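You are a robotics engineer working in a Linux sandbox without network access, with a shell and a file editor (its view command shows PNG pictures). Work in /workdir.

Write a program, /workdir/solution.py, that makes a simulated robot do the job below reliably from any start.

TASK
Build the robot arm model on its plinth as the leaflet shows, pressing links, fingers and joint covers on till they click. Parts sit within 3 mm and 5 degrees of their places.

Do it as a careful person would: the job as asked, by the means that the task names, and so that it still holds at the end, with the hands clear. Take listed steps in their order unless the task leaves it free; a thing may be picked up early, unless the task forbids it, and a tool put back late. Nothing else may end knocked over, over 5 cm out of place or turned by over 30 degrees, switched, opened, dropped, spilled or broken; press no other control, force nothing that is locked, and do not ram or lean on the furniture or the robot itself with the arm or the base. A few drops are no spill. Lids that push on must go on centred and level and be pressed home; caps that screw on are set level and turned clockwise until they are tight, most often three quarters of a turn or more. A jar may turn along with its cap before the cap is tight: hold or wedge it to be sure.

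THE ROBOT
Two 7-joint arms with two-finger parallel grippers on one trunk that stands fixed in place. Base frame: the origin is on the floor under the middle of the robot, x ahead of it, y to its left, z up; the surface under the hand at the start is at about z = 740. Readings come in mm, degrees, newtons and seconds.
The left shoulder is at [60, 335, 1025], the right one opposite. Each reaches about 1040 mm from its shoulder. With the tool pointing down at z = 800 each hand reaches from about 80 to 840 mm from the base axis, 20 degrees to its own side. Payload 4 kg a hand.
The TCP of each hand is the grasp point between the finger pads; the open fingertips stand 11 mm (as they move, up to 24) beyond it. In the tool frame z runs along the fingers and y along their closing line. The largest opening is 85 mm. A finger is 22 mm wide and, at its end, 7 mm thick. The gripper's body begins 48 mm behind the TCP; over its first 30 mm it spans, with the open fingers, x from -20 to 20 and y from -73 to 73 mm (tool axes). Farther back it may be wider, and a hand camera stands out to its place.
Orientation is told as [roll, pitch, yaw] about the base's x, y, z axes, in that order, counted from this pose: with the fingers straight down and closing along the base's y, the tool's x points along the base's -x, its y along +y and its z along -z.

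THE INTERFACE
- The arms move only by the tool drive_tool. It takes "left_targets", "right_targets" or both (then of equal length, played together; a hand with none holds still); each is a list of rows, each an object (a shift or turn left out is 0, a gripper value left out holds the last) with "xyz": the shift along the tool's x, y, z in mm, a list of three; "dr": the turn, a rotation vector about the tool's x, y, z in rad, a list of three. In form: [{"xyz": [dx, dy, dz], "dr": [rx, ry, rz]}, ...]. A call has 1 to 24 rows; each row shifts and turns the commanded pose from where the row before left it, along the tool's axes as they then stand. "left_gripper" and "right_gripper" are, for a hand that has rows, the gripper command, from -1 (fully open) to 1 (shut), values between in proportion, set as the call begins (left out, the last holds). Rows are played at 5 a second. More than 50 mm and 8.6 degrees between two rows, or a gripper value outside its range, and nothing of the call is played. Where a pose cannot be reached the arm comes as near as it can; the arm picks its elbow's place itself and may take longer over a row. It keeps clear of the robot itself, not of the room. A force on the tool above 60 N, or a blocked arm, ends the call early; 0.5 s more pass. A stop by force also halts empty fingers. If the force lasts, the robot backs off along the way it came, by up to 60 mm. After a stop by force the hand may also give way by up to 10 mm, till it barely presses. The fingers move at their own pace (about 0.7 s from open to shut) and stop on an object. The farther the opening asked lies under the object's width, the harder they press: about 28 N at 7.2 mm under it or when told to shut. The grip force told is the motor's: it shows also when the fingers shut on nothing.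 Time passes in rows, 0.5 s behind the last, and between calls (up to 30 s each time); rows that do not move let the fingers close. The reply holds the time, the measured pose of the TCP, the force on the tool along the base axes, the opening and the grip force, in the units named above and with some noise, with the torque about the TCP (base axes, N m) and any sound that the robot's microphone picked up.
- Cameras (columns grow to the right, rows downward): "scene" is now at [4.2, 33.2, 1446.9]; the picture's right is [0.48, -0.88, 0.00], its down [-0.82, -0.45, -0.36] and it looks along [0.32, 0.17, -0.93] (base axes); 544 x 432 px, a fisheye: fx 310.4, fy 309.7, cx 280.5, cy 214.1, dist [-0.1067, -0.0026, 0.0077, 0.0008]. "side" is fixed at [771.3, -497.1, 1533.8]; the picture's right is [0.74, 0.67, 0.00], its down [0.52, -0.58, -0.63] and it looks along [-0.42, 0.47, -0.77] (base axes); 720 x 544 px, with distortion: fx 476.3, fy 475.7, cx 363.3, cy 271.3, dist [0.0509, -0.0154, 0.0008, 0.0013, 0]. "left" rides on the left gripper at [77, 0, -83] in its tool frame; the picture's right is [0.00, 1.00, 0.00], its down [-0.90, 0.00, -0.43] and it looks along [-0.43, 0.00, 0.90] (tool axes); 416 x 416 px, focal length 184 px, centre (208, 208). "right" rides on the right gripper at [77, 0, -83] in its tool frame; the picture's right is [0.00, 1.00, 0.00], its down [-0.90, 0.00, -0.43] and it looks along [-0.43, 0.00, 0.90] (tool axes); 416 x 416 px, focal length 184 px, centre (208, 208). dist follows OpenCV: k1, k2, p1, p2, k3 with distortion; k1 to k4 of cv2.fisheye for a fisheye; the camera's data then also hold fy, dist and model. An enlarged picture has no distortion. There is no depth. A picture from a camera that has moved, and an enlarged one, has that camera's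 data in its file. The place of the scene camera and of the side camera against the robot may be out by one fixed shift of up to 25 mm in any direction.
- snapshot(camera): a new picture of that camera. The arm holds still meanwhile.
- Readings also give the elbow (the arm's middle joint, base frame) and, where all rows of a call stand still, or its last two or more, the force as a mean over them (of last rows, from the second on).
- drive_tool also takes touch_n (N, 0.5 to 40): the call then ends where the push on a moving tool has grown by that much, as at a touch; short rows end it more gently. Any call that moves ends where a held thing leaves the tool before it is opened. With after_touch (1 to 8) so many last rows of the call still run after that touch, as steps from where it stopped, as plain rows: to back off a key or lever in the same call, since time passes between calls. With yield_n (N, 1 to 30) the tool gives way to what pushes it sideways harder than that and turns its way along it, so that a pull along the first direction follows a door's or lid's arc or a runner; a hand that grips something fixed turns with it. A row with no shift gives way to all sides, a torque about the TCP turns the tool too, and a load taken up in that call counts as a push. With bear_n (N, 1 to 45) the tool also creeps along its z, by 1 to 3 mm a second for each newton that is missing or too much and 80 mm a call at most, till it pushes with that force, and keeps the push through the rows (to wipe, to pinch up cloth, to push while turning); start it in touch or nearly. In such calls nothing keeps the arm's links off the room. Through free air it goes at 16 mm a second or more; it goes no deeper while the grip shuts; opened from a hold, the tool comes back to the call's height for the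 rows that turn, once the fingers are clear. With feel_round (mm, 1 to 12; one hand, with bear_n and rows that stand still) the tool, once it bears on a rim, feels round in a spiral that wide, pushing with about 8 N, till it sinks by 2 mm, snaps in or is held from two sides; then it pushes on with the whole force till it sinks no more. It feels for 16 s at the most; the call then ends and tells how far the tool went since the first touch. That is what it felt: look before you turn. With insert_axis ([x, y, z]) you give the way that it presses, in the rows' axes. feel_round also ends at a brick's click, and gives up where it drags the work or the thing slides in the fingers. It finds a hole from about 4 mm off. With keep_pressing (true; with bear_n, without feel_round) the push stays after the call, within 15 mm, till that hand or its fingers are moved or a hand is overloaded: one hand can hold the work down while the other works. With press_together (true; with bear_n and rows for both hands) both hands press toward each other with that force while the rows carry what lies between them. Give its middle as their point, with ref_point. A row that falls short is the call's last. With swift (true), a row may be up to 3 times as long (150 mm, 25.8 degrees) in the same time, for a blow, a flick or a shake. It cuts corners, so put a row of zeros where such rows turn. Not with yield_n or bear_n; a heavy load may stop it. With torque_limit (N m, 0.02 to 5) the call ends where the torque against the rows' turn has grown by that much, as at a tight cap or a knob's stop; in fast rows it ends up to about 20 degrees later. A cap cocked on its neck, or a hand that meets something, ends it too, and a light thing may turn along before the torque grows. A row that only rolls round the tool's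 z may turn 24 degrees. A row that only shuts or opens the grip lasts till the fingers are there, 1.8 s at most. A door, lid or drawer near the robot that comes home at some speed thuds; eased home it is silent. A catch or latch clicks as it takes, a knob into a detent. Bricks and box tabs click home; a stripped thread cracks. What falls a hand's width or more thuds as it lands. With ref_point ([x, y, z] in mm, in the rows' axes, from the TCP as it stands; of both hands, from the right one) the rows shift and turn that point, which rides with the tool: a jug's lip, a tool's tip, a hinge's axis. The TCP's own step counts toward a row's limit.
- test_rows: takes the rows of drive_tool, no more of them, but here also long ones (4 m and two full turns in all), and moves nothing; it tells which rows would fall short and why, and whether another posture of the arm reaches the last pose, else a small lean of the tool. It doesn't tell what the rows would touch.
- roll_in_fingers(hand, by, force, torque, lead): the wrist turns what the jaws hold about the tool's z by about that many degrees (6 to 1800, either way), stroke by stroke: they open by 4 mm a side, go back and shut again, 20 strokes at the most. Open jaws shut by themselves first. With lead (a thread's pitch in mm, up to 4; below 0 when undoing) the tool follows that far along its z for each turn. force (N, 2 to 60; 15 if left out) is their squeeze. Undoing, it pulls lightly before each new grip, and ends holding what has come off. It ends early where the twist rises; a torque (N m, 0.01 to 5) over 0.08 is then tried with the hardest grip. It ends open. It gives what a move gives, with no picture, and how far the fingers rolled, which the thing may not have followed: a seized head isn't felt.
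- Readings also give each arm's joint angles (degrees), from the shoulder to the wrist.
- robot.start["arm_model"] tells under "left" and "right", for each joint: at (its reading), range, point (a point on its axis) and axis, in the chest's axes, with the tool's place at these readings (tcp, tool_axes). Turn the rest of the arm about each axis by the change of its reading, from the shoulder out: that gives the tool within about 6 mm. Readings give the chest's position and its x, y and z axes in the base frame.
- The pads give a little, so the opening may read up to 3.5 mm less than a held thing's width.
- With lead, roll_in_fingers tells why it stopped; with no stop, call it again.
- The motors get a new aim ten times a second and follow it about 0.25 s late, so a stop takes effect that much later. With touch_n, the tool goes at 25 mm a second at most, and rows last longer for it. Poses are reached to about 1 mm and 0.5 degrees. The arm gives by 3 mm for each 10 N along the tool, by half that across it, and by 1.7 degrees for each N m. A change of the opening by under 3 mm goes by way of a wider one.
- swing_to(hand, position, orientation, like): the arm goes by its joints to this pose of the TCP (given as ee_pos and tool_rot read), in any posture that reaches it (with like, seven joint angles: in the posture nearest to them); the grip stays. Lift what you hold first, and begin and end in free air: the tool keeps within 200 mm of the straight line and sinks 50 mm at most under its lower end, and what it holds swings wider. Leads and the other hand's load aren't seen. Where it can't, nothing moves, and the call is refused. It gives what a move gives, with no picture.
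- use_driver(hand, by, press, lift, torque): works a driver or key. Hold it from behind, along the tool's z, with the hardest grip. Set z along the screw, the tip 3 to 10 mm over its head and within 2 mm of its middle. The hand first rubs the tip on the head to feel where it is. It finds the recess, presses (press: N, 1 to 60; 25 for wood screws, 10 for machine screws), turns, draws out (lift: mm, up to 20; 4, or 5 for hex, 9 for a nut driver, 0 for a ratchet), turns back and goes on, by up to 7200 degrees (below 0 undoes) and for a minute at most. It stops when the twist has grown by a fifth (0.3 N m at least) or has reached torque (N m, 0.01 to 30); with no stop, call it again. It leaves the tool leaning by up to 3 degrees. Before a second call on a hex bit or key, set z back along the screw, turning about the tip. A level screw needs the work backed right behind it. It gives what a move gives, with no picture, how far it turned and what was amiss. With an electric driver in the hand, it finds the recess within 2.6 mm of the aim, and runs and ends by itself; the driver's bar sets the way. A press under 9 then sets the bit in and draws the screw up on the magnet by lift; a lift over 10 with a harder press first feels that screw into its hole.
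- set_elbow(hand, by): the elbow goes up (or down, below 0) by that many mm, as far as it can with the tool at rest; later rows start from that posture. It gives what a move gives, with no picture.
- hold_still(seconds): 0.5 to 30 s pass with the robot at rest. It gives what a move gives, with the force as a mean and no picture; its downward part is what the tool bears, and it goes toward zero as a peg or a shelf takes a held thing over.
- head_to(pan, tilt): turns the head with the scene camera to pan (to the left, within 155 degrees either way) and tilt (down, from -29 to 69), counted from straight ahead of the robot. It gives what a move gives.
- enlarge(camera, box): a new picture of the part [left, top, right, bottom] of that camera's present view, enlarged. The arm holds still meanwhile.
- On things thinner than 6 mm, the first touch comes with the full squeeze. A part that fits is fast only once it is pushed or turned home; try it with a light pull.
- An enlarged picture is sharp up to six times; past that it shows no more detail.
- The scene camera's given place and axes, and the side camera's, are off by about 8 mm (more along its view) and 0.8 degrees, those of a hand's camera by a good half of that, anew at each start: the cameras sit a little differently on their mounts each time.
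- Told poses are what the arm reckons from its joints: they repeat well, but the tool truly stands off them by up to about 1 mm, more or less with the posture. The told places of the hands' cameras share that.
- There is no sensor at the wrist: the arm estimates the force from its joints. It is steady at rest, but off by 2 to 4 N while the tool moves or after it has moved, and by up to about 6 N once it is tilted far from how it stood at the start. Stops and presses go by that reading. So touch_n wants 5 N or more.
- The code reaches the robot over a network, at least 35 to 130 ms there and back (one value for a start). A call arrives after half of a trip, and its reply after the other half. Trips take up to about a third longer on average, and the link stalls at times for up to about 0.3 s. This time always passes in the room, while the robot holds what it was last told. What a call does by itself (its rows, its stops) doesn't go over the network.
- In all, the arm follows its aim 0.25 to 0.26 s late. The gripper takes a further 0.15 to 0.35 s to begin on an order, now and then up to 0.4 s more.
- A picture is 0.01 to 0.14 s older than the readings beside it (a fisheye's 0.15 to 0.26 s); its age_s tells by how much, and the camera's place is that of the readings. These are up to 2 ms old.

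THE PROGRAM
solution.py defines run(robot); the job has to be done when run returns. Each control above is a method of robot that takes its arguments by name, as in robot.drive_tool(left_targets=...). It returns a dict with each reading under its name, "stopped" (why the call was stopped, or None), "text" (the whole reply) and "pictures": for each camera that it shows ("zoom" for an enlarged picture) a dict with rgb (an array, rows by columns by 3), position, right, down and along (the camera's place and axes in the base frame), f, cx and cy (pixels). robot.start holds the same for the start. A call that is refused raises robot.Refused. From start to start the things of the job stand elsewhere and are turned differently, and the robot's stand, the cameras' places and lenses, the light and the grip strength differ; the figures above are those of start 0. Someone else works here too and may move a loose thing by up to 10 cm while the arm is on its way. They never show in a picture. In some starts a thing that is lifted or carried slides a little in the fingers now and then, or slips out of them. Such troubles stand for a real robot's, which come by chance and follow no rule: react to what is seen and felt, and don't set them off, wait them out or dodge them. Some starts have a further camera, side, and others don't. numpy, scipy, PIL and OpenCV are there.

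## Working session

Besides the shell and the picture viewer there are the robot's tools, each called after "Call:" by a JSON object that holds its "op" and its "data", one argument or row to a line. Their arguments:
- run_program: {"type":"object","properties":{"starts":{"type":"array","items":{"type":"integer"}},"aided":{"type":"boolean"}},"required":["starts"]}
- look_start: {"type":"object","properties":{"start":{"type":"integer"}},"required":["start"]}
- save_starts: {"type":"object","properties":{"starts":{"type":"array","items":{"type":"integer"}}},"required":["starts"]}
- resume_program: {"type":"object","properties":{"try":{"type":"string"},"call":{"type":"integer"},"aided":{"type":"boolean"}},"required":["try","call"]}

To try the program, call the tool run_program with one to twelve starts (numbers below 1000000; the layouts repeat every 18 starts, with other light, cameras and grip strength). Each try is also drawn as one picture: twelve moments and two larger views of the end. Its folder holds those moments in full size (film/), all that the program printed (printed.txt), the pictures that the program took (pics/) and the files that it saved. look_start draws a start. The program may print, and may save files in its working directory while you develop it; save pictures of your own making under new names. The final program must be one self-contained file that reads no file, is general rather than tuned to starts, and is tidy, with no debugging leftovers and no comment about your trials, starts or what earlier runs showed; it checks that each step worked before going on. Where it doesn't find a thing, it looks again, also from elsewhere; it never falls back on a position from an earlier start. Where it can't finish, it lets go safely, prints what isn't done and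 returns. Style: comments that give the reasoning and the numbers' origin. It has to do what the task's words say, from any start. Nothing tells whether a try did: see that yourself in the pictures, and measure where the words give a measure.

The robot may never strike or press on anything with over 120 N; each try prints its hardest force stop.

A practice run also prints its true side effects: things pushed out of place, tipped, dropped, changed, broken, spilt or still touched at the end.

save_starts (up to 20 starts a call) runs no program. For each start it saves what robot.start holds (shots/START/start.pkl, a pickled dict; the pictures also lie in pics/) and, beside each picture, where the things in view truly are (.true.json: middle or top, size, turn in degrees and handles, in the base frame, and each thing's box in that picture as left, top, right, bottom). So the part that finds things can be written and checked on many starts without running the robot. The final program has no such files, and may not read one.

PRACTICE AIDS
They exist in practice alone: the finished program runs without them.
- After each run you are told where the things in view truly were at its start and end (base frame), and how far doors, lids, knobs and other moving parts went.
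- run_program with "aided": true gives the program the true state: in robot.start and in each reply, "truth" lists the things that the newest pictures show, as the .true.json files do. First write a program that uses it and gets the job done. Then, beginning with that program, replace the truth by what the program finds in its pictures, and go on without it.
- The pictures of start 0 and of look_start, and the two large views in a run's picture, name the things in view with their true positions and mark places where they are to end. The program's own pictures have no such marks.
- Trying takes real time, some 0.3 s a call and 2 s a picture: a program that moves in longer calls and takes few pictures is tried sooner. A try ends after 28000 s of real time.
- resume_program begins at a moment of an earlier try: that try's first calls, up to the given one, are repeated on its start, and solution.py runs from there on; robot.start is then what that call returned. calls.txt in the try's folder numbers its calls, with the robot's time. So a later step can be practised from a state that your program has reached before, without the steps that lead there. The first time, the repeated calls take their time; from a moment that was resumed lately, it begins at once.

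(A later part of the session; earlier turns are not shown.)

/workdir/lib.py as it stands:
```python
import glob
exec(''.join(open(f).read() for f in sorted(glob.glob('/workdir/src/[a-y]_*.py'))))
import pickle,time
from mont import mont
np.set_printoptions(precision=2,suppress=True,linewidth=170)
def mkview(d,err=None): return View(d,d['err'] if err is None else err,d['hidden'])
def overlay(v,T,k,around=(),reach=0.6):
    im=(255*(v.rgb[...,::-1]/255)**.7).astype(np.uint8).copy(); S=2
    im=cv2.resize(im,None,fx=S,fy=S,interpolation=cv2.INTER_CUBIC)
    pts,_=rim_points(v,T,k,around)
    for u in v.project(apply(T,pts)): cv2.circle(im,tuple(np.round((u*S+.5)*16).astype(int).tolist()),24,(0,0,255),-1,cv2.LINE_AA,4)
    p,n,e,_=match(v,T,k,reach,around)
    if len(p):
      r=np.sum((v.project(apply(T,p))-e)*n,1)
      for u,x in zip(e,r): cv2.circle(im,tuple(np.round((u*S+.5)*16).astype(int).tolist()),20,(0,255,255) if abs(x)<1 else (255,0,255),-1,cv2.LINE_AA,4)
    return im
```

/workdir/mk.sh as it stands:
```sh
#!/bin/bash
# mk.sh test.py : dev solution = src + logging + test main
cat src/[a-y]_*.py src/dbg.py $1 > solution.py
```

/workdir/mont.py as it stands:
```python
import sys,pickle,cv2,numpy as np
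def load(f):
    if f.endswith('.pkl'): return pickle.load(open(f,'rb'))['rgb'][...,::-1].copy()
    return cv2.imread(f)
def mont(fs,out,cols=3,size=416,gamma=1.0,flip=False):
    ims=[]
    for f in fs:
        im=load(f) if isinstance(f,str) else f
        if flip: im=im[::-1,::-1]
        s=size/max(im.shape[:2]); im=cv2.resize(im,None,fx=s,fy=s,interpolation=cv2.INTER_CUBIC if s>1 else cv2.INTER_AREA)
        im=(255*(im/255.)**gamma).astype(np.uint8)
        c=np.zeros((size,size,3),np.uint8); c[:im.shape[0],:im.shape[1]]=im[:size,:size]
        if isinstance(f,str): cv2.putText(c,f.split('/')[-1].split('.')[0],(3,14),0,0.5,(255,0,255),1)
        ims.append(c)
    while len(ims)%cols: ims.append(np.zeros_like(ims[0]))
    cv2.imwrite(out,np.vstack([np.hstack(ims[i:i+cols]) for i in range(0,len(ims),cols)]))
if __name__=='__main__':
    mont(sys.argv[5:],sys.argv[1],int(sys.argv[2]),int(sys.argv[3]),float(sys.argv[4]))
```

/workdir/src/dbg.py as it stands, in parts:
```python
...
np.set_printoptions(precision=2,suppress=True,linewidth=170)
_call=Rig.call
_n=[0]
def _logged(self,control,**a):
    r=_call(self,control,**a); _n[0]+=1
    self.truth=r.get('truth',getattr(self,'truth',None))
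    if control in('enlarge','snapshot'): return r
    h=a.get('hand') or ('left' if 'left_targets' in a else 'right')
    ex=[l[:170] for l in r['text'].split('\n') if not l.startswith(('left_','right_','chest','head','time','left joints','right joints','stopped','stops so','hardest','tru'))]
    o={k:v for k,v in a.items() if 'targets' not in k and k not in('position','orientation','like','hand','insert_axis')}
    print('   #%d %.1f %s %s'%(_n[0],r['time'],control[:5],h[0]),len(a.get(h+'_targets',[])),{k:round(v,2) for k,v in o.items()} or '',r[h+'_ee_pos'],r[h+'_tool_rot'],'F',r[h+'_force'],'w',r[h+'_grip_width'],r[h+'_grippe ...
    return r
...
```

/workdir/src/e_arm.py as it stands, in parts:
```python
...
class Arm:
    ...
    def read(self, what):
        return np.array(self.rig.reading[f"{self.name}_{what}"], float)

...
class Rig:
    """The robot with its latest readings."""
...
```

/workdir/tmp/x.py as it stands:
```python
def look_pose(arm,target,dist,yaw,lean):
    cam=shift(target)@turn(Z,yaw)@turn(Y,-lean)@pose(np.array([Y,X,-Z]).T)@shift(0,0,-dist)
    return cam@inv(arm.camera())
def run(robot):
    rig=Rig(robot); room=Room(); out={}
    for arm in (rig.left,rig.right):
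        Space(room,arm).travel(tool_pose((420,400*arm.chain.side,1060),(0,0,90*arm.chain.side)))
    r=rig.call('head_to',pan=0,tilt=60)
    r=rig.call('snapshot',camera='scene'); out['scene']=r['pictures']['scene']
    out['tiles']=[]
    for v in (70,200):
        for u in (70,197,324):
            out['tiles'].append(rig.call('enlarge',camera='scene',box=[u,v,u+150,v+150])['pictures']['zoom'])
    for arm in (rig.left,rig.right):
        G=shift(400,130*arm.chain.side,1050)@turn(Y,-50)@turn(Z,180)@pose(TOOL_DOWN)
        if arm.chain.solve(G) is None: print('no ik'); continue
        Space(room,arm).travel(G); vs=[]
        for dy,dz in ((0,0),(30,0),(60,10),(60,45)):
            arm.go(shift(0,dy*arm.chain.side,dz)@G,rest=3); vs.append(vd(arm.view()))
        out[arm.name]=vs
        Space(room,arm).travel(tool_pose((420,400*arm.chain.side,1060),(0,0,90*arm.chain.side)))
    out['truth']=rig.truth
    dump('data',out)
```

Call:
{"op": "run_program", "data": {
  "starts": [0,4,9,11,14],
  "aided": true
}}

```text
start 0: the program ran to its end; ended at 66 s after 34 calls; force stops 0; side effects: none; picture: runs/009_start0/film.png
truly, at the start (base frame, mm): model plinth middle [476.0, 7.0, 753.0], turned -89.0 degrees; shoulder post middle [599.0, -57.0, 755.0], turned 15.0 degrees; upper arm link middle [349.0, 302.0, 753.0], turned -47.0 degrees; forearm link middle [330.0, 85.0, 752.0], turned -136.0 degrees; gripper body middle [302.0, -147.0, 751.0], turned 51.0 degrees; gripper finger middle [690.0, -250.0, 746.0], turned -21.0 degrees; gripper finger middle [346.0, -299.0, 746.0], turned -86.0 degrees; large joint cover middle [250.0, -321.0, 746.0], turned 21.0 degrees; medium joint cover middle [457.0, -121.0, 746.0], turned 99.0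 degrees; small joint cover middle [481.0, -234.0, 746.0], turned -62.0 degrees; robot model leaflet middle [765.0, 7.0, 873.0], turned -92.0 degrees
truly, at the end (base frame, mm): model plinth middle [476.0, 7.0, 753.0], turned -89.0 degrees; shoulder post middle [599.0, -57.0, 755.0], turned 15.0 degrees; upper arm link middle [349.0, 302.0, 753.0], turned -47.0 degrees; forearm link middle [330.0, 85.0, 752.0], turned -136.0 degrees; gripper body middle [302.0, -147.0, 751.0], turned 51.0 degrees; gripper finger middle [690.0, -250.0, 746.0], turned -21.0 degrees; gripper finger middle [346.0, -299.0, 746.0], turned -86.0 degrees; large joint cover middle [250.0, -321.0, 746.0], turned 21.0 degrees; medium joint cover middle [457.0, -121.0, 746.0], turned 99.0 degrees; small joint cover middle [481.0, -234.0, 746.0], turned -62.0 degrees; orange t-shirt middle [453.0, -516.0, 756.0], its own corners (two of the hem, then the upper outer ends) [[313.0, -607.0, 742.0], [425.0, -479.0, 741.0], [474.0, -484.0, 745.0], [256.0, -537.0, 749.0]], the middle of its top edge [442.0, -410.0, 743.0], 33% lying open
, 400.1, 1060.1] [-0.1, 0.0, 90.0] F [2.0, 0.3, 1.1] w 85.1 0.1 q [-47, 12, -44, 94, 9, 77, 92]  
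   #2 6.7 swing r 0  [420.2, -400.1, 1060.2] [0.0, 0.2, -90.0] F [-1.3, -1.0, 1.2] w 85.1 0.1 q [-49, 13, -47, 94, 10, 78, 91]  
   #3 8.2 head_ r 0 {'pan': 0, 'tilt': 60} [420.2, -399.8, 1060.3] [0.0, 0.2, -89.9] F [-1.5, -0.9, 1.3] w 85.1 0.0 q [-49, 13, -47, 94, 10, 78, 91]  
   #11 15.0 swing l 0  [439.7, 308.7, 1041.9] [-29.9, 3.4, 141.0] F [1.1, 3.0, 0.3] w 85.1 0.1 q [-17, 5, -45, 112, 38, 61, -8]  
   #12 20.9 swing l 0  [399.5, 130.1, 1049.8] [-0.3, 50.0, 179.6] F [2.1, 3.7, 3.8] w 85.1 0.0 q [16, -2, -44, 130, 66, 45, -107]  
   #13 22.3 drive l 4  [399.6, 130.2, 1049.8] [-0.3, 49.9, 179.7] F [2.0, 3.1, 3.6] w 85.1 0.1 q [16, -2, -44, 130, 66, 45, -107]  
   #15 23.9 drive l 4  [399.8, 159.8, 1050.1] [0.3, 50.0, -179.7] F [1.0, 2.5, 0.2] w 85.1 0.0 q [13, -8, -39, 134, 64, 37, -102]  
   #17 25.5 drive l 4  [399.9, 189.7, 1060.5] [0.3, 50.0, -179.7] F [1.5, 1.0, -0.4] w 85.1 0.1 q [19, -13, -27, 135, 60, 33, -92]  
   #19 27.1 drive l 4  [400.2, 189.9, 1094.9] [0.3, 50.0, -179.7] F [1.3, 2.3, 1.7] w 85.1 0.1 q [28, -16, -18, 130, 51, 39, -81]  
   #21 32.4 swing l 0  [433.4, 319.8, 1065.6] [-29.8, 4.7, 138.5] F [1.0, 1.3, 2.1] w 85.1 0.1 q [0, -2, -23, 112, 31, 58, 4]  
   #22 37.6 swing l 0  [419.9, 399.9, 1059.5] [-0.1, 0.0, 90.0] F [1.8, 0.2, 1.2] w 85.1 0.1 q [-48, 12, -45, 94, 9, 77, 91]  
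   #23 43.5 swing r 0  [440.3, -306.7, 1041.1] [30.2, 3.3, -141.3] F [-1.5, -1.6, 0.3] w 85.1 0.1 q [-15, 5, -45, 112, 38, 61, -9]  
   #24 49.3 swing r 0  [399.8, -130.2, 1049.8] [0.4, 50.0, -179.6] F [-1.1, -2.9, -1.7] w 85.1 0.2 q [13, -2, -46, 130, 66, 44, -107]  
   #25 50.7 drive r 4  [399.9, -130.3, 1049.8] [0.4, 50.0, -179.6] F [-1.3, -3.0, -1.5] w 85.1 0.1 q [13, -2, -46, 130, 66, 44, -107]  
   #27 52.3 drive r 4  [399.7, -160.2, 1049.8] [-0.2, 50.0, 180.0] F [-0.9, -1.5, -1.7] w 85.1 0.0 q [11, -8, -41, 134, 64, 36, -102]  
   #29 53.9 drive r 4  [399.9, -189.2, 1060.2] [-0.2, 50.0, 180.0] F [-1.2, -1.6, -1.6] w 85.1 0.2 q [19, -13, -27, 135, 60, 33, -92]  
   #31 55.5 drive r 4  [399.7, -190.3, 1094.9] [-0.2, 50.0, 180.0] F [-0.5, -3.1, -1.6] w 85.1 0.1 q [28, -16, -18, 130, 51, 38, -81]  
   #33 60.9 swing r 0  [433.7, -320.1, 1065.4] [29.5, 4.9, -138.1] F [-0.6, -0.3, 0.4] w 85.1 0.0 q [-1, -2, -23, 112, 30, 58, 5]  
   #34 66.1 swing r 0  [420.3, -400.1, 1060.0] [0.0, 0.2, -89.9] F [-0.5, -0.7, -0.9] w 85.1 0.0 q [-46, 12, -43, 94, 8, 77, 92]

start 4: the program ran to its end; ended at 63 s after 34 calls; force stops 0; side effects: none; picture: runs/009_start4/film.png
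truly, at the start (base frame, mm): model plinth middle [675.0, 89.0, 753.0], turned -35.0 degrees; shoulder post middle [731.0, 231.0, 755.0], turned 33.0 degrees; upper arm link middle [349.0, 223.0, 753.0], turned 144.0 degrees; forearm link middle [594.0, 325.0, 752.0], turned -172.0 degrees; gripper body middle [599.0, -42.0, 751.0], turned -132.0 degrees; gripper finger middle [907.0, 11.0, 746.0], turned -40.0 degrees; gripper finger middle [786.0, -281.0, 746.0], turned 154.0 degrees; large joint cover middle [508.0, 203.0, 746.0], turned -101.0 degrees; medium joint cover middle [689.0, -75.0, 746.0], turned 68.0 degrees; small joint cover middle [933.0, -83.0, 746.0], turned -24.0 degrees
truly, at the end (base frame, mm): model plinth middle [675.0, 89.0, 753.0], turned -35.0 degrees; shoulder post middle [731.0, 231.0, 755.0], turned 33.0 degrees; upper arm link middle [349.0, 223.0, 753.0], turned 144.0 degrees; forearm link middle [594.0, 325.0, 752.0], turned -172.0 degrees; gripper body middle [599.0, -42.0, 751.0], turned -132.0 degrees; gripper finger middle [907.0, 11.0, 746.0], turned -40.0 degrees; gripper finger middle [786.0, -281.0, 746.0], turned 154.0 degrees; large joint cover middle [508.0, 203.0, 746.0], turned -101.0 degrees; medium joint cover middle [689.0, -75.0, 746.0], turned 68.0 degrees; small joint cover middle [933.0, -83.0, 746.0], turned -24.0 degrees
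1060.6] [-0.1, 0.1, 90.1] F [0.6, -0.2, -0.2] w 85.3 0.1 q [-48, 12, -45, 94, 9, 78, 92]  
   #2 5.6 swing r 0  [419.6, -399.5, 1060.3] [0.0, 0.2, -89.9] F [-1.8, 0.2, 0.0] w 85.3 0.2 q [-48, 12, -46, 94, 9, 78, 92]  
   #3 6.9 head_ r 0 {'pan': 0, 'tilt': 60} [419.9, -399.6, 1059.7] [0.0, 0.1, -89.8] F [-2.5, 0.2, 0.6] w 85.3 0.1 q [-48, 13, -46, 94, 9, 78, 92]  
   #11 13.3 swing l 0  [440.3, 308.3, 1041.7] [-29.9, 3.1, 141.0] F [-0.1, 0.7, -2.2] w 85.3 0.1 q [-15, 5, -44, 112, 38, 61, -8]  
   #12 19.1 swing l 0  [399.6, 130.4, 1049.9] [0.2, 50.0, -179.8] F [-1.3, 1.4, -3.9] w 85.3 0.0 q [15, -3, -45, 130, 66, 44, -108]  
   #13 20.5 drive l 4  [399.6, 130.3, 1050.0] [0.2, 50.0, -179.8] F [-1.1, 1.4, -3.9] w 85.3 0.0 q [15, -3, -45, 130, 66, 44, -108]  
   #15 22.0 drive l 4  [399.9, 159.9, 1050.4] [0.2, 50.1, -179.8] F [-1.7, 0.9, -3.9] w 85.3 0.0 q [12, -8, -40, 134, 64, 37, -102]  
   #17 23.5 drive l 4  [400.0, 189.7, 1060.4] [0.1, 50.1, -179.8] F [-1.0, 2.1, -2.6] w 85.3 0.0 q [18, -13, -27, 135, 60, 33, -92]  
   #19 25.1 drive l 4  [400.6, 190.5, 1095.3] [0.1, 50.0, -179.8] F [-1.6, 0.3, -4.1] w 85.3 0.0 q [28, -16, -18, 130, 52, 39, -81]  
   #21 30.3 swing l 0  [433.8, 320.6, 1066.2] [-29.7, 4.6, 138.3] F [-0.4, 1.9, -2.0] w 85.3 0.1 q [-2, -2, -24, 112, 30, 58, 5]  
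   #22 35.4 swing l 0  [419.6, 399.8, 1060.0] [-0.3, 0.0, 90.3] F [-0.2, 0.0, -1.4] w 85.3 0.1 q [-47, 12, -43, 94, 8, 77, 92]  
   #23 41.2 swing r 0  [439.9, -308.4, 1041.2] [30.1, 3.2, -141.2] F [-2.8, 1.4, 1.0] w 85.3 0.1 q [-15, 5, -44, 112, 38, 61, -8]  
   #24 47.0 swing r 0  [399.6, -130.2, 1050.2] [0.3, 50.0, -179.9] F [-1.8, -0.6, 0.1] w 85.3 0.1 q [16, -2, -44, 130, 66, 45, -108]  
   #25 48.4 drive r 4  [399.7, -130.3, 1050.3] [0.3, 50.1, -180.0] F [-1.3, -0.2, 0.1] w 85.3 0.1 q [16, -2, -44, 130, 66, 45, -108]  
   #27 49.9 drive r 4  [400.2, -159.7, 1050.0] [0.3, 50.1, -180.0] F [-0.7, 0.7, 0.2] w 85.3 0.1 q [14, -7, -40, 134, 65, 38, -103]  
   #29 51.4 drive r 4  [400.0, -189.8, 1060.4] [-0.2, 50.2, -180.0] F [-2.3, 1.5, -0.1] w 85.3 0.1 q [19, -13, -27, 136, 60, 33, -93]  
   #31 52.9 drive r 4  [400.1, -190.5, 1094.6] [-0.2, 50.1, -180.0] F [0.6, -0.2, -0.6] w 85.3 0.0 q [28, -16, -18, 131, 52, 38, -81]  
   #33 58.1 swing r 0  [433.3, -321.1, 1065.5] [29.8, 4.6, -138.0] F [-2.6, -1.1, -0.7] w 85.3 0.1 q [-2, -2, -24, 112, 31, 58, 5]  
   #34 63.3 swing r 0  [420.5, -400.0, 1060.1] [0.1, 0.1, -89.9] F [-1.9, 0.8, -1.6] w 85.3 0.0 q [-46, 12, -43, 94, 8, 77, 92]

start 9: the program ran to its end; ended at 66 s after 35 calls; force stops 0; side effects: none; picture: runs/009_start9/film.png
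truly, at the start (base frame, mm): model plinth middle [558.0, -155.0, 753.0], turned -88.0 degrees; shoulder post middle [415.0, 25.0, 755.0], turned -136.0 degrees; upper arm link middle [483.0, 283.0, 753.0], turned 33.0 degrees; forearm link middle [720.0, 263.0, 752.0], turned 94.0 degrees; gripper body middle [415.0, -333.0, 751.0], turned -170.0 degrees; gripper finger middle [432.0, -129.0, 746.0], turned -58.0 degrees; gripper finger middle [607.0, 121.0, 746.0], turned -59.0 degrees; large joint cover middle [400.0, -207.0, 746.0], turned 111.0 degrees; medium joint cover middle [717.0, -199.0, 746.0], turned 111.0 degrees; small joint cover middle [536.0, -318.0, 746.0], turned 23.0 degrees; orange t-shirt middle [553.0, -516.0, 756.0], its own corners (two of the hem, then the upper outer ends) [[413.0, -607.0, 742.0], [525.0, -479.0, 741.0], [574.0, -484.0, 745.0], [356.0, -537.0, 749.0]], the middle of its top edge [542.0, -410.0, 743.0], 33% lying open; robot model leaflet middle [875.0, -46.0, 873.0], turned -89.0 degrees
truly, at the end (base frame, mm): model plinth middle [558.0, -155.0, 753.0], turned -88.0 degrees; shoulder post middle [415.0, 25.0, 755.0], turned -136.0 degrees; upper arm link middle [483.0, 283.0, 753.0], turned 33.0 degrees; forearm link middle [720.0, 263.0, 752.0], turned 94.0 degrees; gripper body middle [415.0, -333.0, 751.0], turned -170.0 degrees; gripper finger middle [432.0, -129.0, 746.0], turned -58.0 degrees; gripper finger middle [607.0, 121.0, 746.0], turned -59.0 degrees; large joint cover middle [400.0, -207.0, 746.0], turned 111.0 degrees; medium joint cover middle [717.0, -199.0, 746.0], turned 111.0 degrees; small joint cover middle [536.0, -318.0, 746.0], turned 23.0 degrees; orange t-shirt middle [553.0, -516.0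, 756.0], its own corners (two of the hem, then the upper outer ends) [[413.0, -607.0, 742.0], [525.0, -479.0, 741.0], [574.0, -484.0, 745.0], [356.0, -537.0, 749.0]], the middle of its top edge [542.0, -410.0, 743.0], 33% lying open
9.8, 1059.7] [-0.1, -0.1, 89.9] F [-0.1, 1.0, 1.0] w 85.1 0.1 q [-48, 12, -45, 94, 9, 77, 92]  
   #3 7.8 swing r 0  [419.6, -399.8, 1059.4] [-0.1, -0.1, -90.0] F [-1.7, -0.2, -0.9] w 85.1 0.0 q [-48, 13, -46, 94, 9, 78, 91]  
   #4 9.1 head_ r 0 {'pan': 0, 'tilt': 60} [419.9, -400.0, 1059.7] [-0.1, -0.1, -89.9] F [-1.0, -0.3, -0.3] w 85.1 0.1 q [-48, 13, -46, 94, 9, 78, 91]  
   #12 15.6 swing l 0  [439.5, 308.9, 1041.6] [-30.0, 3.0, 140.7] F [-1.2, 1.1, -0.7] w 85.1 0.0 q [-15, 5, -44, 112, 37, 61, -7]  
   #13 21.4 swing l 0  [399.8, 129.7, 1050.3] [0.0, 49.9, -179.9] F [-1.2, 0.7, -1.8] w 85.1 0.0 q [15, -2, -45, 130, 66, 45, -107]  
   #14 22.8 drive l 4  [399.8, 129.7, 1050.3] [0.0, 49.9, -179.9] F [-1.1, 0.6, -2.0] w 85.1 0.1 q [15, -2, -45, 130, 66, 45, -107]  
   #16 24.3 drive l 4  [400.1, 159.7, 1049.7] [0.1, 49.9, -179.9] F [-2.2, -0.2, -0.2] w 85.1 0.0 q [13, -8, -40, 134, 64, 37, -102]  
   #18 25.8 drive l 4  [400.2, 189.7, 1060.2] [0.1, 49.8, -179.9] F [-3.7, 1.1, -0.7] w 85.1 0.0 q [18, -13, -27, 135, 60, 33, -92]  
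   #20 27.3 drive l 4  [400.0, 189.6, 1094.6] [0.0, 49.8, -179.9] F [-2.2, 1.0, -0.8] w 85.1 0.1 q [28, -16, -18, 130, 51, 39, -81]  
   #22 32.6 swing l 0  [432.6, 320.0, 1065.2] [-29.5, 4.4, 138.4] F [-1.6, 1.1, -0.2] w 85.1 0.0 q [-1, -2, -23, 112, 30, 59, 4]  
   #23 37.7 swing l 0  [419.8, 399.7, 1059.9] [-0.2, -0.3, 90.1] F [0.6, 0.2, 0.8] w 85.1 0.0 q [-47, 12, -44, 94, 9, 77, 92]  
   #24 43.5 swing r 0  [440.5, -308.1, 1041.7] [30.0, 3.1, -141.0] F [0.8, 0.5, 0.6] w 85.1 0.2 q [-15, 5, -44, 112, 38, 61, -8]  
   #25 49.3 swing r 0  [399.5, -129.7, 1050.5] [0.3, 49.8, -179.9] F [-0.2, 0.8, 1.1] w 85.1 0.0 q [14, -2, -46, 130, 66, 45, -107]  
   #26 50.7 drive r 4  [399.6, -129.9, 1050.4] [0.3, 49.8, -179.9] F [-0.3, 0.9, 1.0] w 85.1 0.2 q [14, -2, -46, 130, 66, 45, -107]  
   #28 52.2 drive r 4  [399.4, -159.9, 1049.7] [0.3, 49.8, -179.9] F [0.7, 0.9, 0.0] w 85.1 0.1 q [12, -8, -41, 133, 64, 37, -101]  
   #30 53.7 drive r 4  [400.2, -190.0, 1060.3] [-0.3, 50.0, 179.7] F [1.3, 1.2, 0.3] w 85.1 0.1 q [19, -13, -27, 135, 60, 33, -92]  
   #32 55.3 drive r 4  [400.4, -190.0, 1094.9] [-0.3, 50.0, 179.7] F [0.5, 1.0, -0.5] w 85.1 0.2 q [28, -16, -18, 130, 52, 39, -81]  
   #34 60.5 swing r 0  [433.1, -320.1, 1065.5] [29.5, 4.5, -138.1] F [0.0, 1.0, 0.0] w 85.1 0.1 q [0, -2, -22, 112, 30, 58, 5]  
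   #35 65.7 swing r 0  [419.9, -399.6, 1059.3] [0.2, 0.1, -90.1] F [-0.5, 0.1, -0.2] w 85.1 0.0 q [-46, 12, -43, 94, 8, 77, 92]

start 11: the program ran to its end; ended at 76 s after 37 calls; force stops 0; side effects: none; picture: runs/009_start11/film.png
truly, at the start (base frame, mm): model plinth middle [415.0, 56.0, 753.0], turned -102.0 degrees; shoulder post middle [340.0, 204.0, 755.0], turned -112.0 degrees; upper arm link middle [297.0, 326.0, 753.0], turned 94.0 degrees; forearm link middle [516.0, 289.0, 752.0], turned -120.0 degrees; gripper body middle [278.0, 46.0, 751.0], turned 50.0 degrees; gripper finger middle [407.0, -137.0, 746.0], turned -113.0 degrees; gripper finger middle [528.0, -105.0, 746.0], turned 50.0 degrees; large joint cover middle [260.0, -109.0, 746.0], turned -177.0 degrees; medium joint cover middle [550.0, 94.0, 746.0], turned 95.0 degrees; small joint cover middle [532.0, -253.0, 746.0], turned -66.0 degrees; robot model leaflet middle [773.0, 113.0, 873.0], turned -92.0 degrees
truly, at the end (base frame, mm): model plinth middle [415.0, 56.0, 753.0], turned -102.0 degrees; shoulder post middle [340.0, 204.0, 755.0], turned -112.0 degrees; upper arm link middle [297.0, 326.0, 753.0], turned 94.0 degrees; forearm link middle [516.0, 289.0, 752.0], turned -120.0 degrees; gripper body middle [278.0, 46.0, 751.0], turned 50.0 degrees; gripper finger middle [407.0, -137.0, 746.0], turned -113.0 degrees; gripper finger middle [528.0, -105.0, 746.0], turned 50.0 degrees; large joint cover middle [260.0, -109.0, 746.0], turned -177.0 degrees; medium joint cover middle [550.0, 94.0, 746.0], turned 95.0 degrees; small joint cover middle [532.0, -253.0, 746.0], turned -66.0 degrees; orange t-shirt middle [453.0, -466.0, 756.0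], its own corners (two of the hem, then the upper outer ends) [[313.0, -557.0, 742.0], [424.0, -429.0, 741.0], [473.0, -434.0, 745.0], [255.0, -487.0, 749.0]], the middle of its top edge [442.0, -360.0, 743.0], 33% lying open
.0, 1052.1] [1.4, 0.4, -44.7] F [-0.8, 1.3, -1.0] w 85.2 0.0 q [-20, 23, -39, 82, 14, 79, 116]  
   #5 18.7 swing r 0  [420.1, -399.4, 1060.1] [0.1, 0.1, -90.0] F [0.3, 2.2, -2.3] w 85.2 0.1 q [-48, 12, -45, 94, 9, 77, 92]  
   #6 20.1 head_ r 0 {'pan': 0, 'tilt': 60} [419.6, -399.7, 1060.1] [0.1, 0.1, -90.0] F [0.4, 1.0, -2.0] w 85.2 0.0 q [-48, 12, -45, 94, 9, 77, 92]  
   #14 26.4 swing l 0  [439.8, 308.8, 1041.8] [-29.9, 3.0, 141.0] F [1.0, 0.9, 0.5] w 85.2 0.0 q [-16, 5, -44, 112, 38, 61, -8]  
   #15 32.1 swing l 0  [400.4, 130.3, 1050.2] [-0.1, 49.8, 179.7] F [1.3, 2.4, 0.0] w 85.2 0.2 q [15, -3, -44, 130, 66, 44, -107]  
   #16 33.5 drive l 4  [400.4, 130.2, 1050.3] [-0.1, 49.8, 179.7] F [1.2, 2.5, 0.4] w 85.2 0.1 q [15, -3, -44, 130, 66, 44, -107]  
   #18 35.0 drive l 4  [400.1, 160.3, 1050.2] [-0.1, 49.8, 179.8] F [-0.1, 1.4, 0.9] w 85.2 0.1 q [13, -8, -39, 134, 64, 37, -101]  
   #20 36.4 drive l 4  [400.2, 189.1, 1060.6] [-0.1, 49.8, 179.7] F [1.1, 1.2, 1.0] w 85.2 0.1 q [19, -13, -27, 135, 59, 33, -92]  
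   #22 37.9 drive l 4  [400.1, 189.9, 1095.0] [-0.1, 49.8, 179.7] F [1.2, 2.2, 0.8] w 85.2 0.0 q [26, -16, -19, 130, 50, 38, -80]  
   #24 43.1 swing l 0  [433.7, 320.1, 1066.0] [-29.6, 4.8, 138.2] F [0.7, -0.3, 1.4] w 85.2 0.0 q [-4, -2, -26, 112, 30, 58, 5]  
   #25 48.2 swing l 0  [420.1, 399.5, 1059.5] [-0.1, -0.1, 89.9] F [1.1, 0.1, 0.2] w 85.2 0.0 q [-46, 12, -43, 94, 8, 77, 92]  
   #26 53.9 swing r 0  [440.0, -308.8, 1041.9] [29.9, 3.2, -141.4] F [-2.1, -0.3, -1.9] w 85.2 0.1 q [-15, 5, -43, 112, 37, 61, -8]  
   #27 59.7 swing r 0  [399.8, -130.1, 1050.0] [0.2, 50.1, -179.6] F [-3.1, -1.2, -3.9] w 85.2 0.0 q [15, -3, -45, 130, 67, 44, -108]  
   #28 61.1 drive r 4  [399.8, -130.1, 1050.0] [0.2, 50.1, -179.6] F [-2.7, -0.2, -2.8] w 85.2 0.0 q [14, -3, -45, 130, 67, 44, -108]  
   #30 62.6 drive r 4  [399.9, -159.9, 1050.0] [0.2, 50.1, -179.7] F [-0.6, -0.1, -3.1] w 85.2 0.0 q [12, -8, -40, 134, 65, 37, -102]  
   #32 64.0 drive r 4  [400.0, -189.9, 1060.2] [-0.2, 50.2, 179.9] F [-2.2, -0.8, -2.5] w 85.2 0.1 q [18, -13, -27, 136, 60, 33, -92]  
   #34 65.5 drive r 4  [399.8, -190.3, 1095.4] [-0.2, 50.2, 179.9] F [-2.0, -1.3, -1.2] w 85.2 0.0 q [28, -16, -18, 131, 52, 38, -81]  
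   #36 70.7 swing r 0  [433.6, -320.7, 1066.0] [29.9, 4.9, -138.3] F [-3.1, 1.4, -1.6] w 85.2 0.0 q [1, -2, -21, 113, 31, 58, 4]  
   #37 75.8 swing r 0  [420.1, -400.1, 1060.1] [0.2, -0.1, -90.2] F [-1.2, 0.0, -1.5] w 85.2 0.1 q [-47, 12, -44, 94, 8, 77, 92]

start 14: the program ran to its end; ended at 75 s after 36 calls; force stops 0; side effects: none; picture: runs/009_start14/film.png
truly, at the start (base frame, mm): model plinth middle [496.0, -186.0, 753.0], turned -166.0 degrees; shoulder post middle [486.0, 44.0, 755.0], turned -76.0 degrees; upper arm link middle [321.0, 209.0, 753.0], turned 0.0 degrees; forearm link middle [594.0, 161.0, 752.0], turned -84.0 degrees; gripper body middle [615.0, 31.0, 751.0], turned -117.0 degrees; gripper finger middle [565.0, -342.0, 746.0], turned 91.0 degrees; gripper finger middle [495.0, -419.0, 746.0], turned 97.0 degrees; large joint cover middle [639.0, -329.0, 746.0], turned 151.0 degrees; medium joint cover middle [326.0, -318.0, 746.0], turned -57.0 degrees; small joint cover middle [439.0, -310.0, 746.0], turned -124.0 degrees; orange t-shirt middle [503.0, -616.0, 756.0], its own corners (two of the hem, then the upper outer ends) [[363.0, -707.0, 742.0], [475.0, -579.0, 741.0], [524.0, -584.0, 745.0], [306.0, -637.0, 749.0]], the middle of its top edge [492.0, -510.0, 743.0], 33% lying open
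truly, at the end (base frame, mm): model plinth middle [496.0, -186.0, 753.0], turned -166.0 degrees; shoulder post middle [486.0, 44.0, 755.0], turned -76.0 degrees; upper arm link middle [321.0, 209.0, 753.0], turned 0.0 degrees; forearm link middle [594.0, 161.0, 752.0], turned -84.0 degrees; gripper body middle [615.0, 31.0, 751.0], turned -117.0 degrees; gripper finger middle [565.0, -342.0, 746.0], turned 91.0 degrees; gripper finger middle [495.0, -419.0, 746.0], turned 97.0 degrees; large joint cover middle [639.0, -329.0, 746.0], turned 151.0 degrees; medium joint cover middle [326.0, -318.0, 746.0], turned -57.0 degrees; small joint cover middle [439.0, -310.0, 746.0], turned -124.0 degrees; orange t-shirt middle [503.0, -616.0, 756.0], its own corners (two of the hem, then the upper outer ends) [[363.0, -707.0, 742.0], [475.0, -579.0, 741.0], [524.0, -584.0, 745.0], [306.0, -637.0, 749.0]], the middle of its top edge [492.0, -510.0, 743.0], 33% lying open
1] [1.2, -6.4, 134.8] F [-0.9, 0.4, -0.5] w 85.3 0.0 q [-11, 16, 5, 94, -4, 77, -28]  
   #4 18.2 swing r 0  [420.5, -399.9, 1060.0] [-0.1, 0.2, -90.0] F [-0.4, -1.2, -0.7] w 85.3 0.1 q [-47, 13, -44, 94, 9, 78, 92]  
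   #5 19.5 head_ r 0 {'pan': 0, 'tilt': 60} [420.5, -399.9, 1059.8] [-0.1, 0.2, -90.0] F [-0.4, -1.2, 0.0] w 85.3 0.1 q [-47, 13, -44, 94, 9, 78, 92]  
   #13 25.8 swing l 0  [439.7, 308.8, 1041.2] [-30.0, 3.4, 141.2] F [1.8, 2.1, -1.9] w 85.3 0.1 q [-15, 5, -44, 112, 38, 61, -8]  
   #14 31.5 swing l 0  [400.2, 130.7, 1049.9] [0.2, 50.0, -179.8] F [4.8, 2.3, -2.9] w 85.3 0.0 q [16, -3, -44, 130, 66, 44, -108]  
   #15 32.9 drive l 4  [400.2, 130.5, 1050.0] [0.3, 50.0, -179.8] F [4.8, 2.1, -2.6] w 85.3 0.1 q [16, -3, -44, 130, 66, 44, -108]  
   #17 34.3 drive l 4  [400.0, 159.9, 1050.5] [0.3, 50.0, -179.8] F [4.5, 0.6, -2.3] w 85.3 0.2 q [14, -8, -39, 134, 64, 37, -102]  
   #19 35.8 drive l 4  [400.2, 190.0, 1060.2] [0.2, 50.0, -179.8] F [3.7, 1.8, -1.3] w 85.3 0.0 q [19, -13, -27, 135, 60, 33, -92]  
   #21 37.2 drive l 4  [399.7, 189.7, 1095.1] [0.2, 50.0, -179.8] F [3.5, 0.7, -2.7] w 85.3 0.1 q [28, -16, -18, 130, 51, 39, -81]  
   #23 42.4 swing l 0  [433.0, 320.3, 1065.8] [-29.7, 4.6, 138.2] F [1.9, 1.1, -2.6] w 85.3 0.1 q [-1, -2, -23, 112, 30, 58, 5]  
   #24 47.5 swing l 0  [419.9, 399.7, 1060.2] [-0.1, -0.2, 90.1] F [2.0, -1.6, -0.9] w 85.3 0.1 q [-46, 12, -43, 94, 9, 77, 92]  
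   #25 53.4 swing r 0  [440.0, -308.2, 1041.0] [30.0, 3.0, -141.2] F [-1.9, -0.2, 0.9] w 85.3 0.2 q [-14, 5, -43, 112, 38, 61, -8]  
   #26 59.1 swing r 0  [400.4, -130.1, 1050.0] [0.3, 49.8, -179.6] F [-1.2, -1.5, -1.9] w 85.3 0.1 q [15, -3, -45, 130, 66, 44, -107]  
   #27 60.5 drive r 4  [400.4, -130.2, 1049.9] [0.3, 49.8, -179.6] F [-1.3, -1.0, -2.1] w 85.3 0.1 q [15, -3, -45, 130, 66, 44, -107]  
   #29 61.9 drive r 4  [399.9, -160.0, 1049.8] [-0.2, 49.8, 179.9] F [-1.9, 0.5, -1.2] w 85.3 0.1 q [12, -8, -40, 134, 64, 37, -102]  
   #31 63.4 drive r 4  [400.3, -189.6, 1060.2] [-0.2, 49.9, 179.9] F [-2.5, 0.9, -3.1] w 85.3 0.1 q [19, -13, -27, 135, 60, 33, -92]  
   #33 64.8 drive r 4  [399.7, -189.8, 1094.8] [-0.2, 49.9, 179.9] F [-2.4, -0.4, -2.4] w 85.3 0.0 q [26, -16, -20, 130, 50, 38, -80]  
   #35 70.0 swing r 0  [434.0, -318.9, 1064.8] [29.4, 5.2, -138.2] F [0.0, -0.1, -0.6] w 85.3 0.1 q [-2, -2, -23, 112, 30, 58, 5]  
   #36 75.1 swing r 0  [420.0, -400.0, 1060.2] [-0.2, 0.0, -90.2] F [-1.4, 0.9, -0.3] w 85.3 0.0 q [-46, 12, -44, 94, 9, 78, 92]
```

```bash
cd /workdir; python3 - <<'E'
s=open('src/dbg.py').read()
s=s.replace("_call=Rig.call","def log(*a):\n    with open('log.txt','a') as f: print(*a,file=f)\n_call=Rig.call").replace("    print('   #%d","    log('   #%d")
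open('src/dbg.py','w').write(s)
E
cat > tmp/t.py <<'E'
import sys; sys.path.insert(0,'/workdir')
from lib import *
ims=[]
for n in (0,4):
    d=pickle.load(open(f'runs/009_start{n}/data.pkl','rb'))
    ims+=[d['scene']['rgb'][...,::-1],d['tiles'][1]['rgb'][...,::-1],d['left'][0]['rgb'][...,::-1],d['right'][0]['rgb'][...,::-1]]
    print({k:v for k,v in d['tiles'][0].items() if k!='rgb'},d['tiles'][0]['rgb'].shape)
mont(ims,'tmp/a.png',4,416,0.8)
E
python3 tmp/t.py
```

```text
{'position': array([  28.3,   -0.1, 1458.6]), 'right': array([-0., -1.,  0.]), 'down': array([-0.87,  0.  , -0.5 ]), 'along': array([ 0.5 , -0.  , -0.87]), 'f': 651.7, 'cx': 673.0, 'cy': 494.8, 'age_s': 0.168} (544, 544, 3)
{'position': array([  28.3,    0. , 1458.6]), 'right': array([ 0., -1.,  0.]), 'down': array([-0.87, -0.  , -0.5 ]), 'along': array([ 0.5 ,  0.  , -0.87]), 'f': 651.7, 'cx': 673.0, 'cy': 494.8, 'age_s': 0.187} (544, 544, 3)
```

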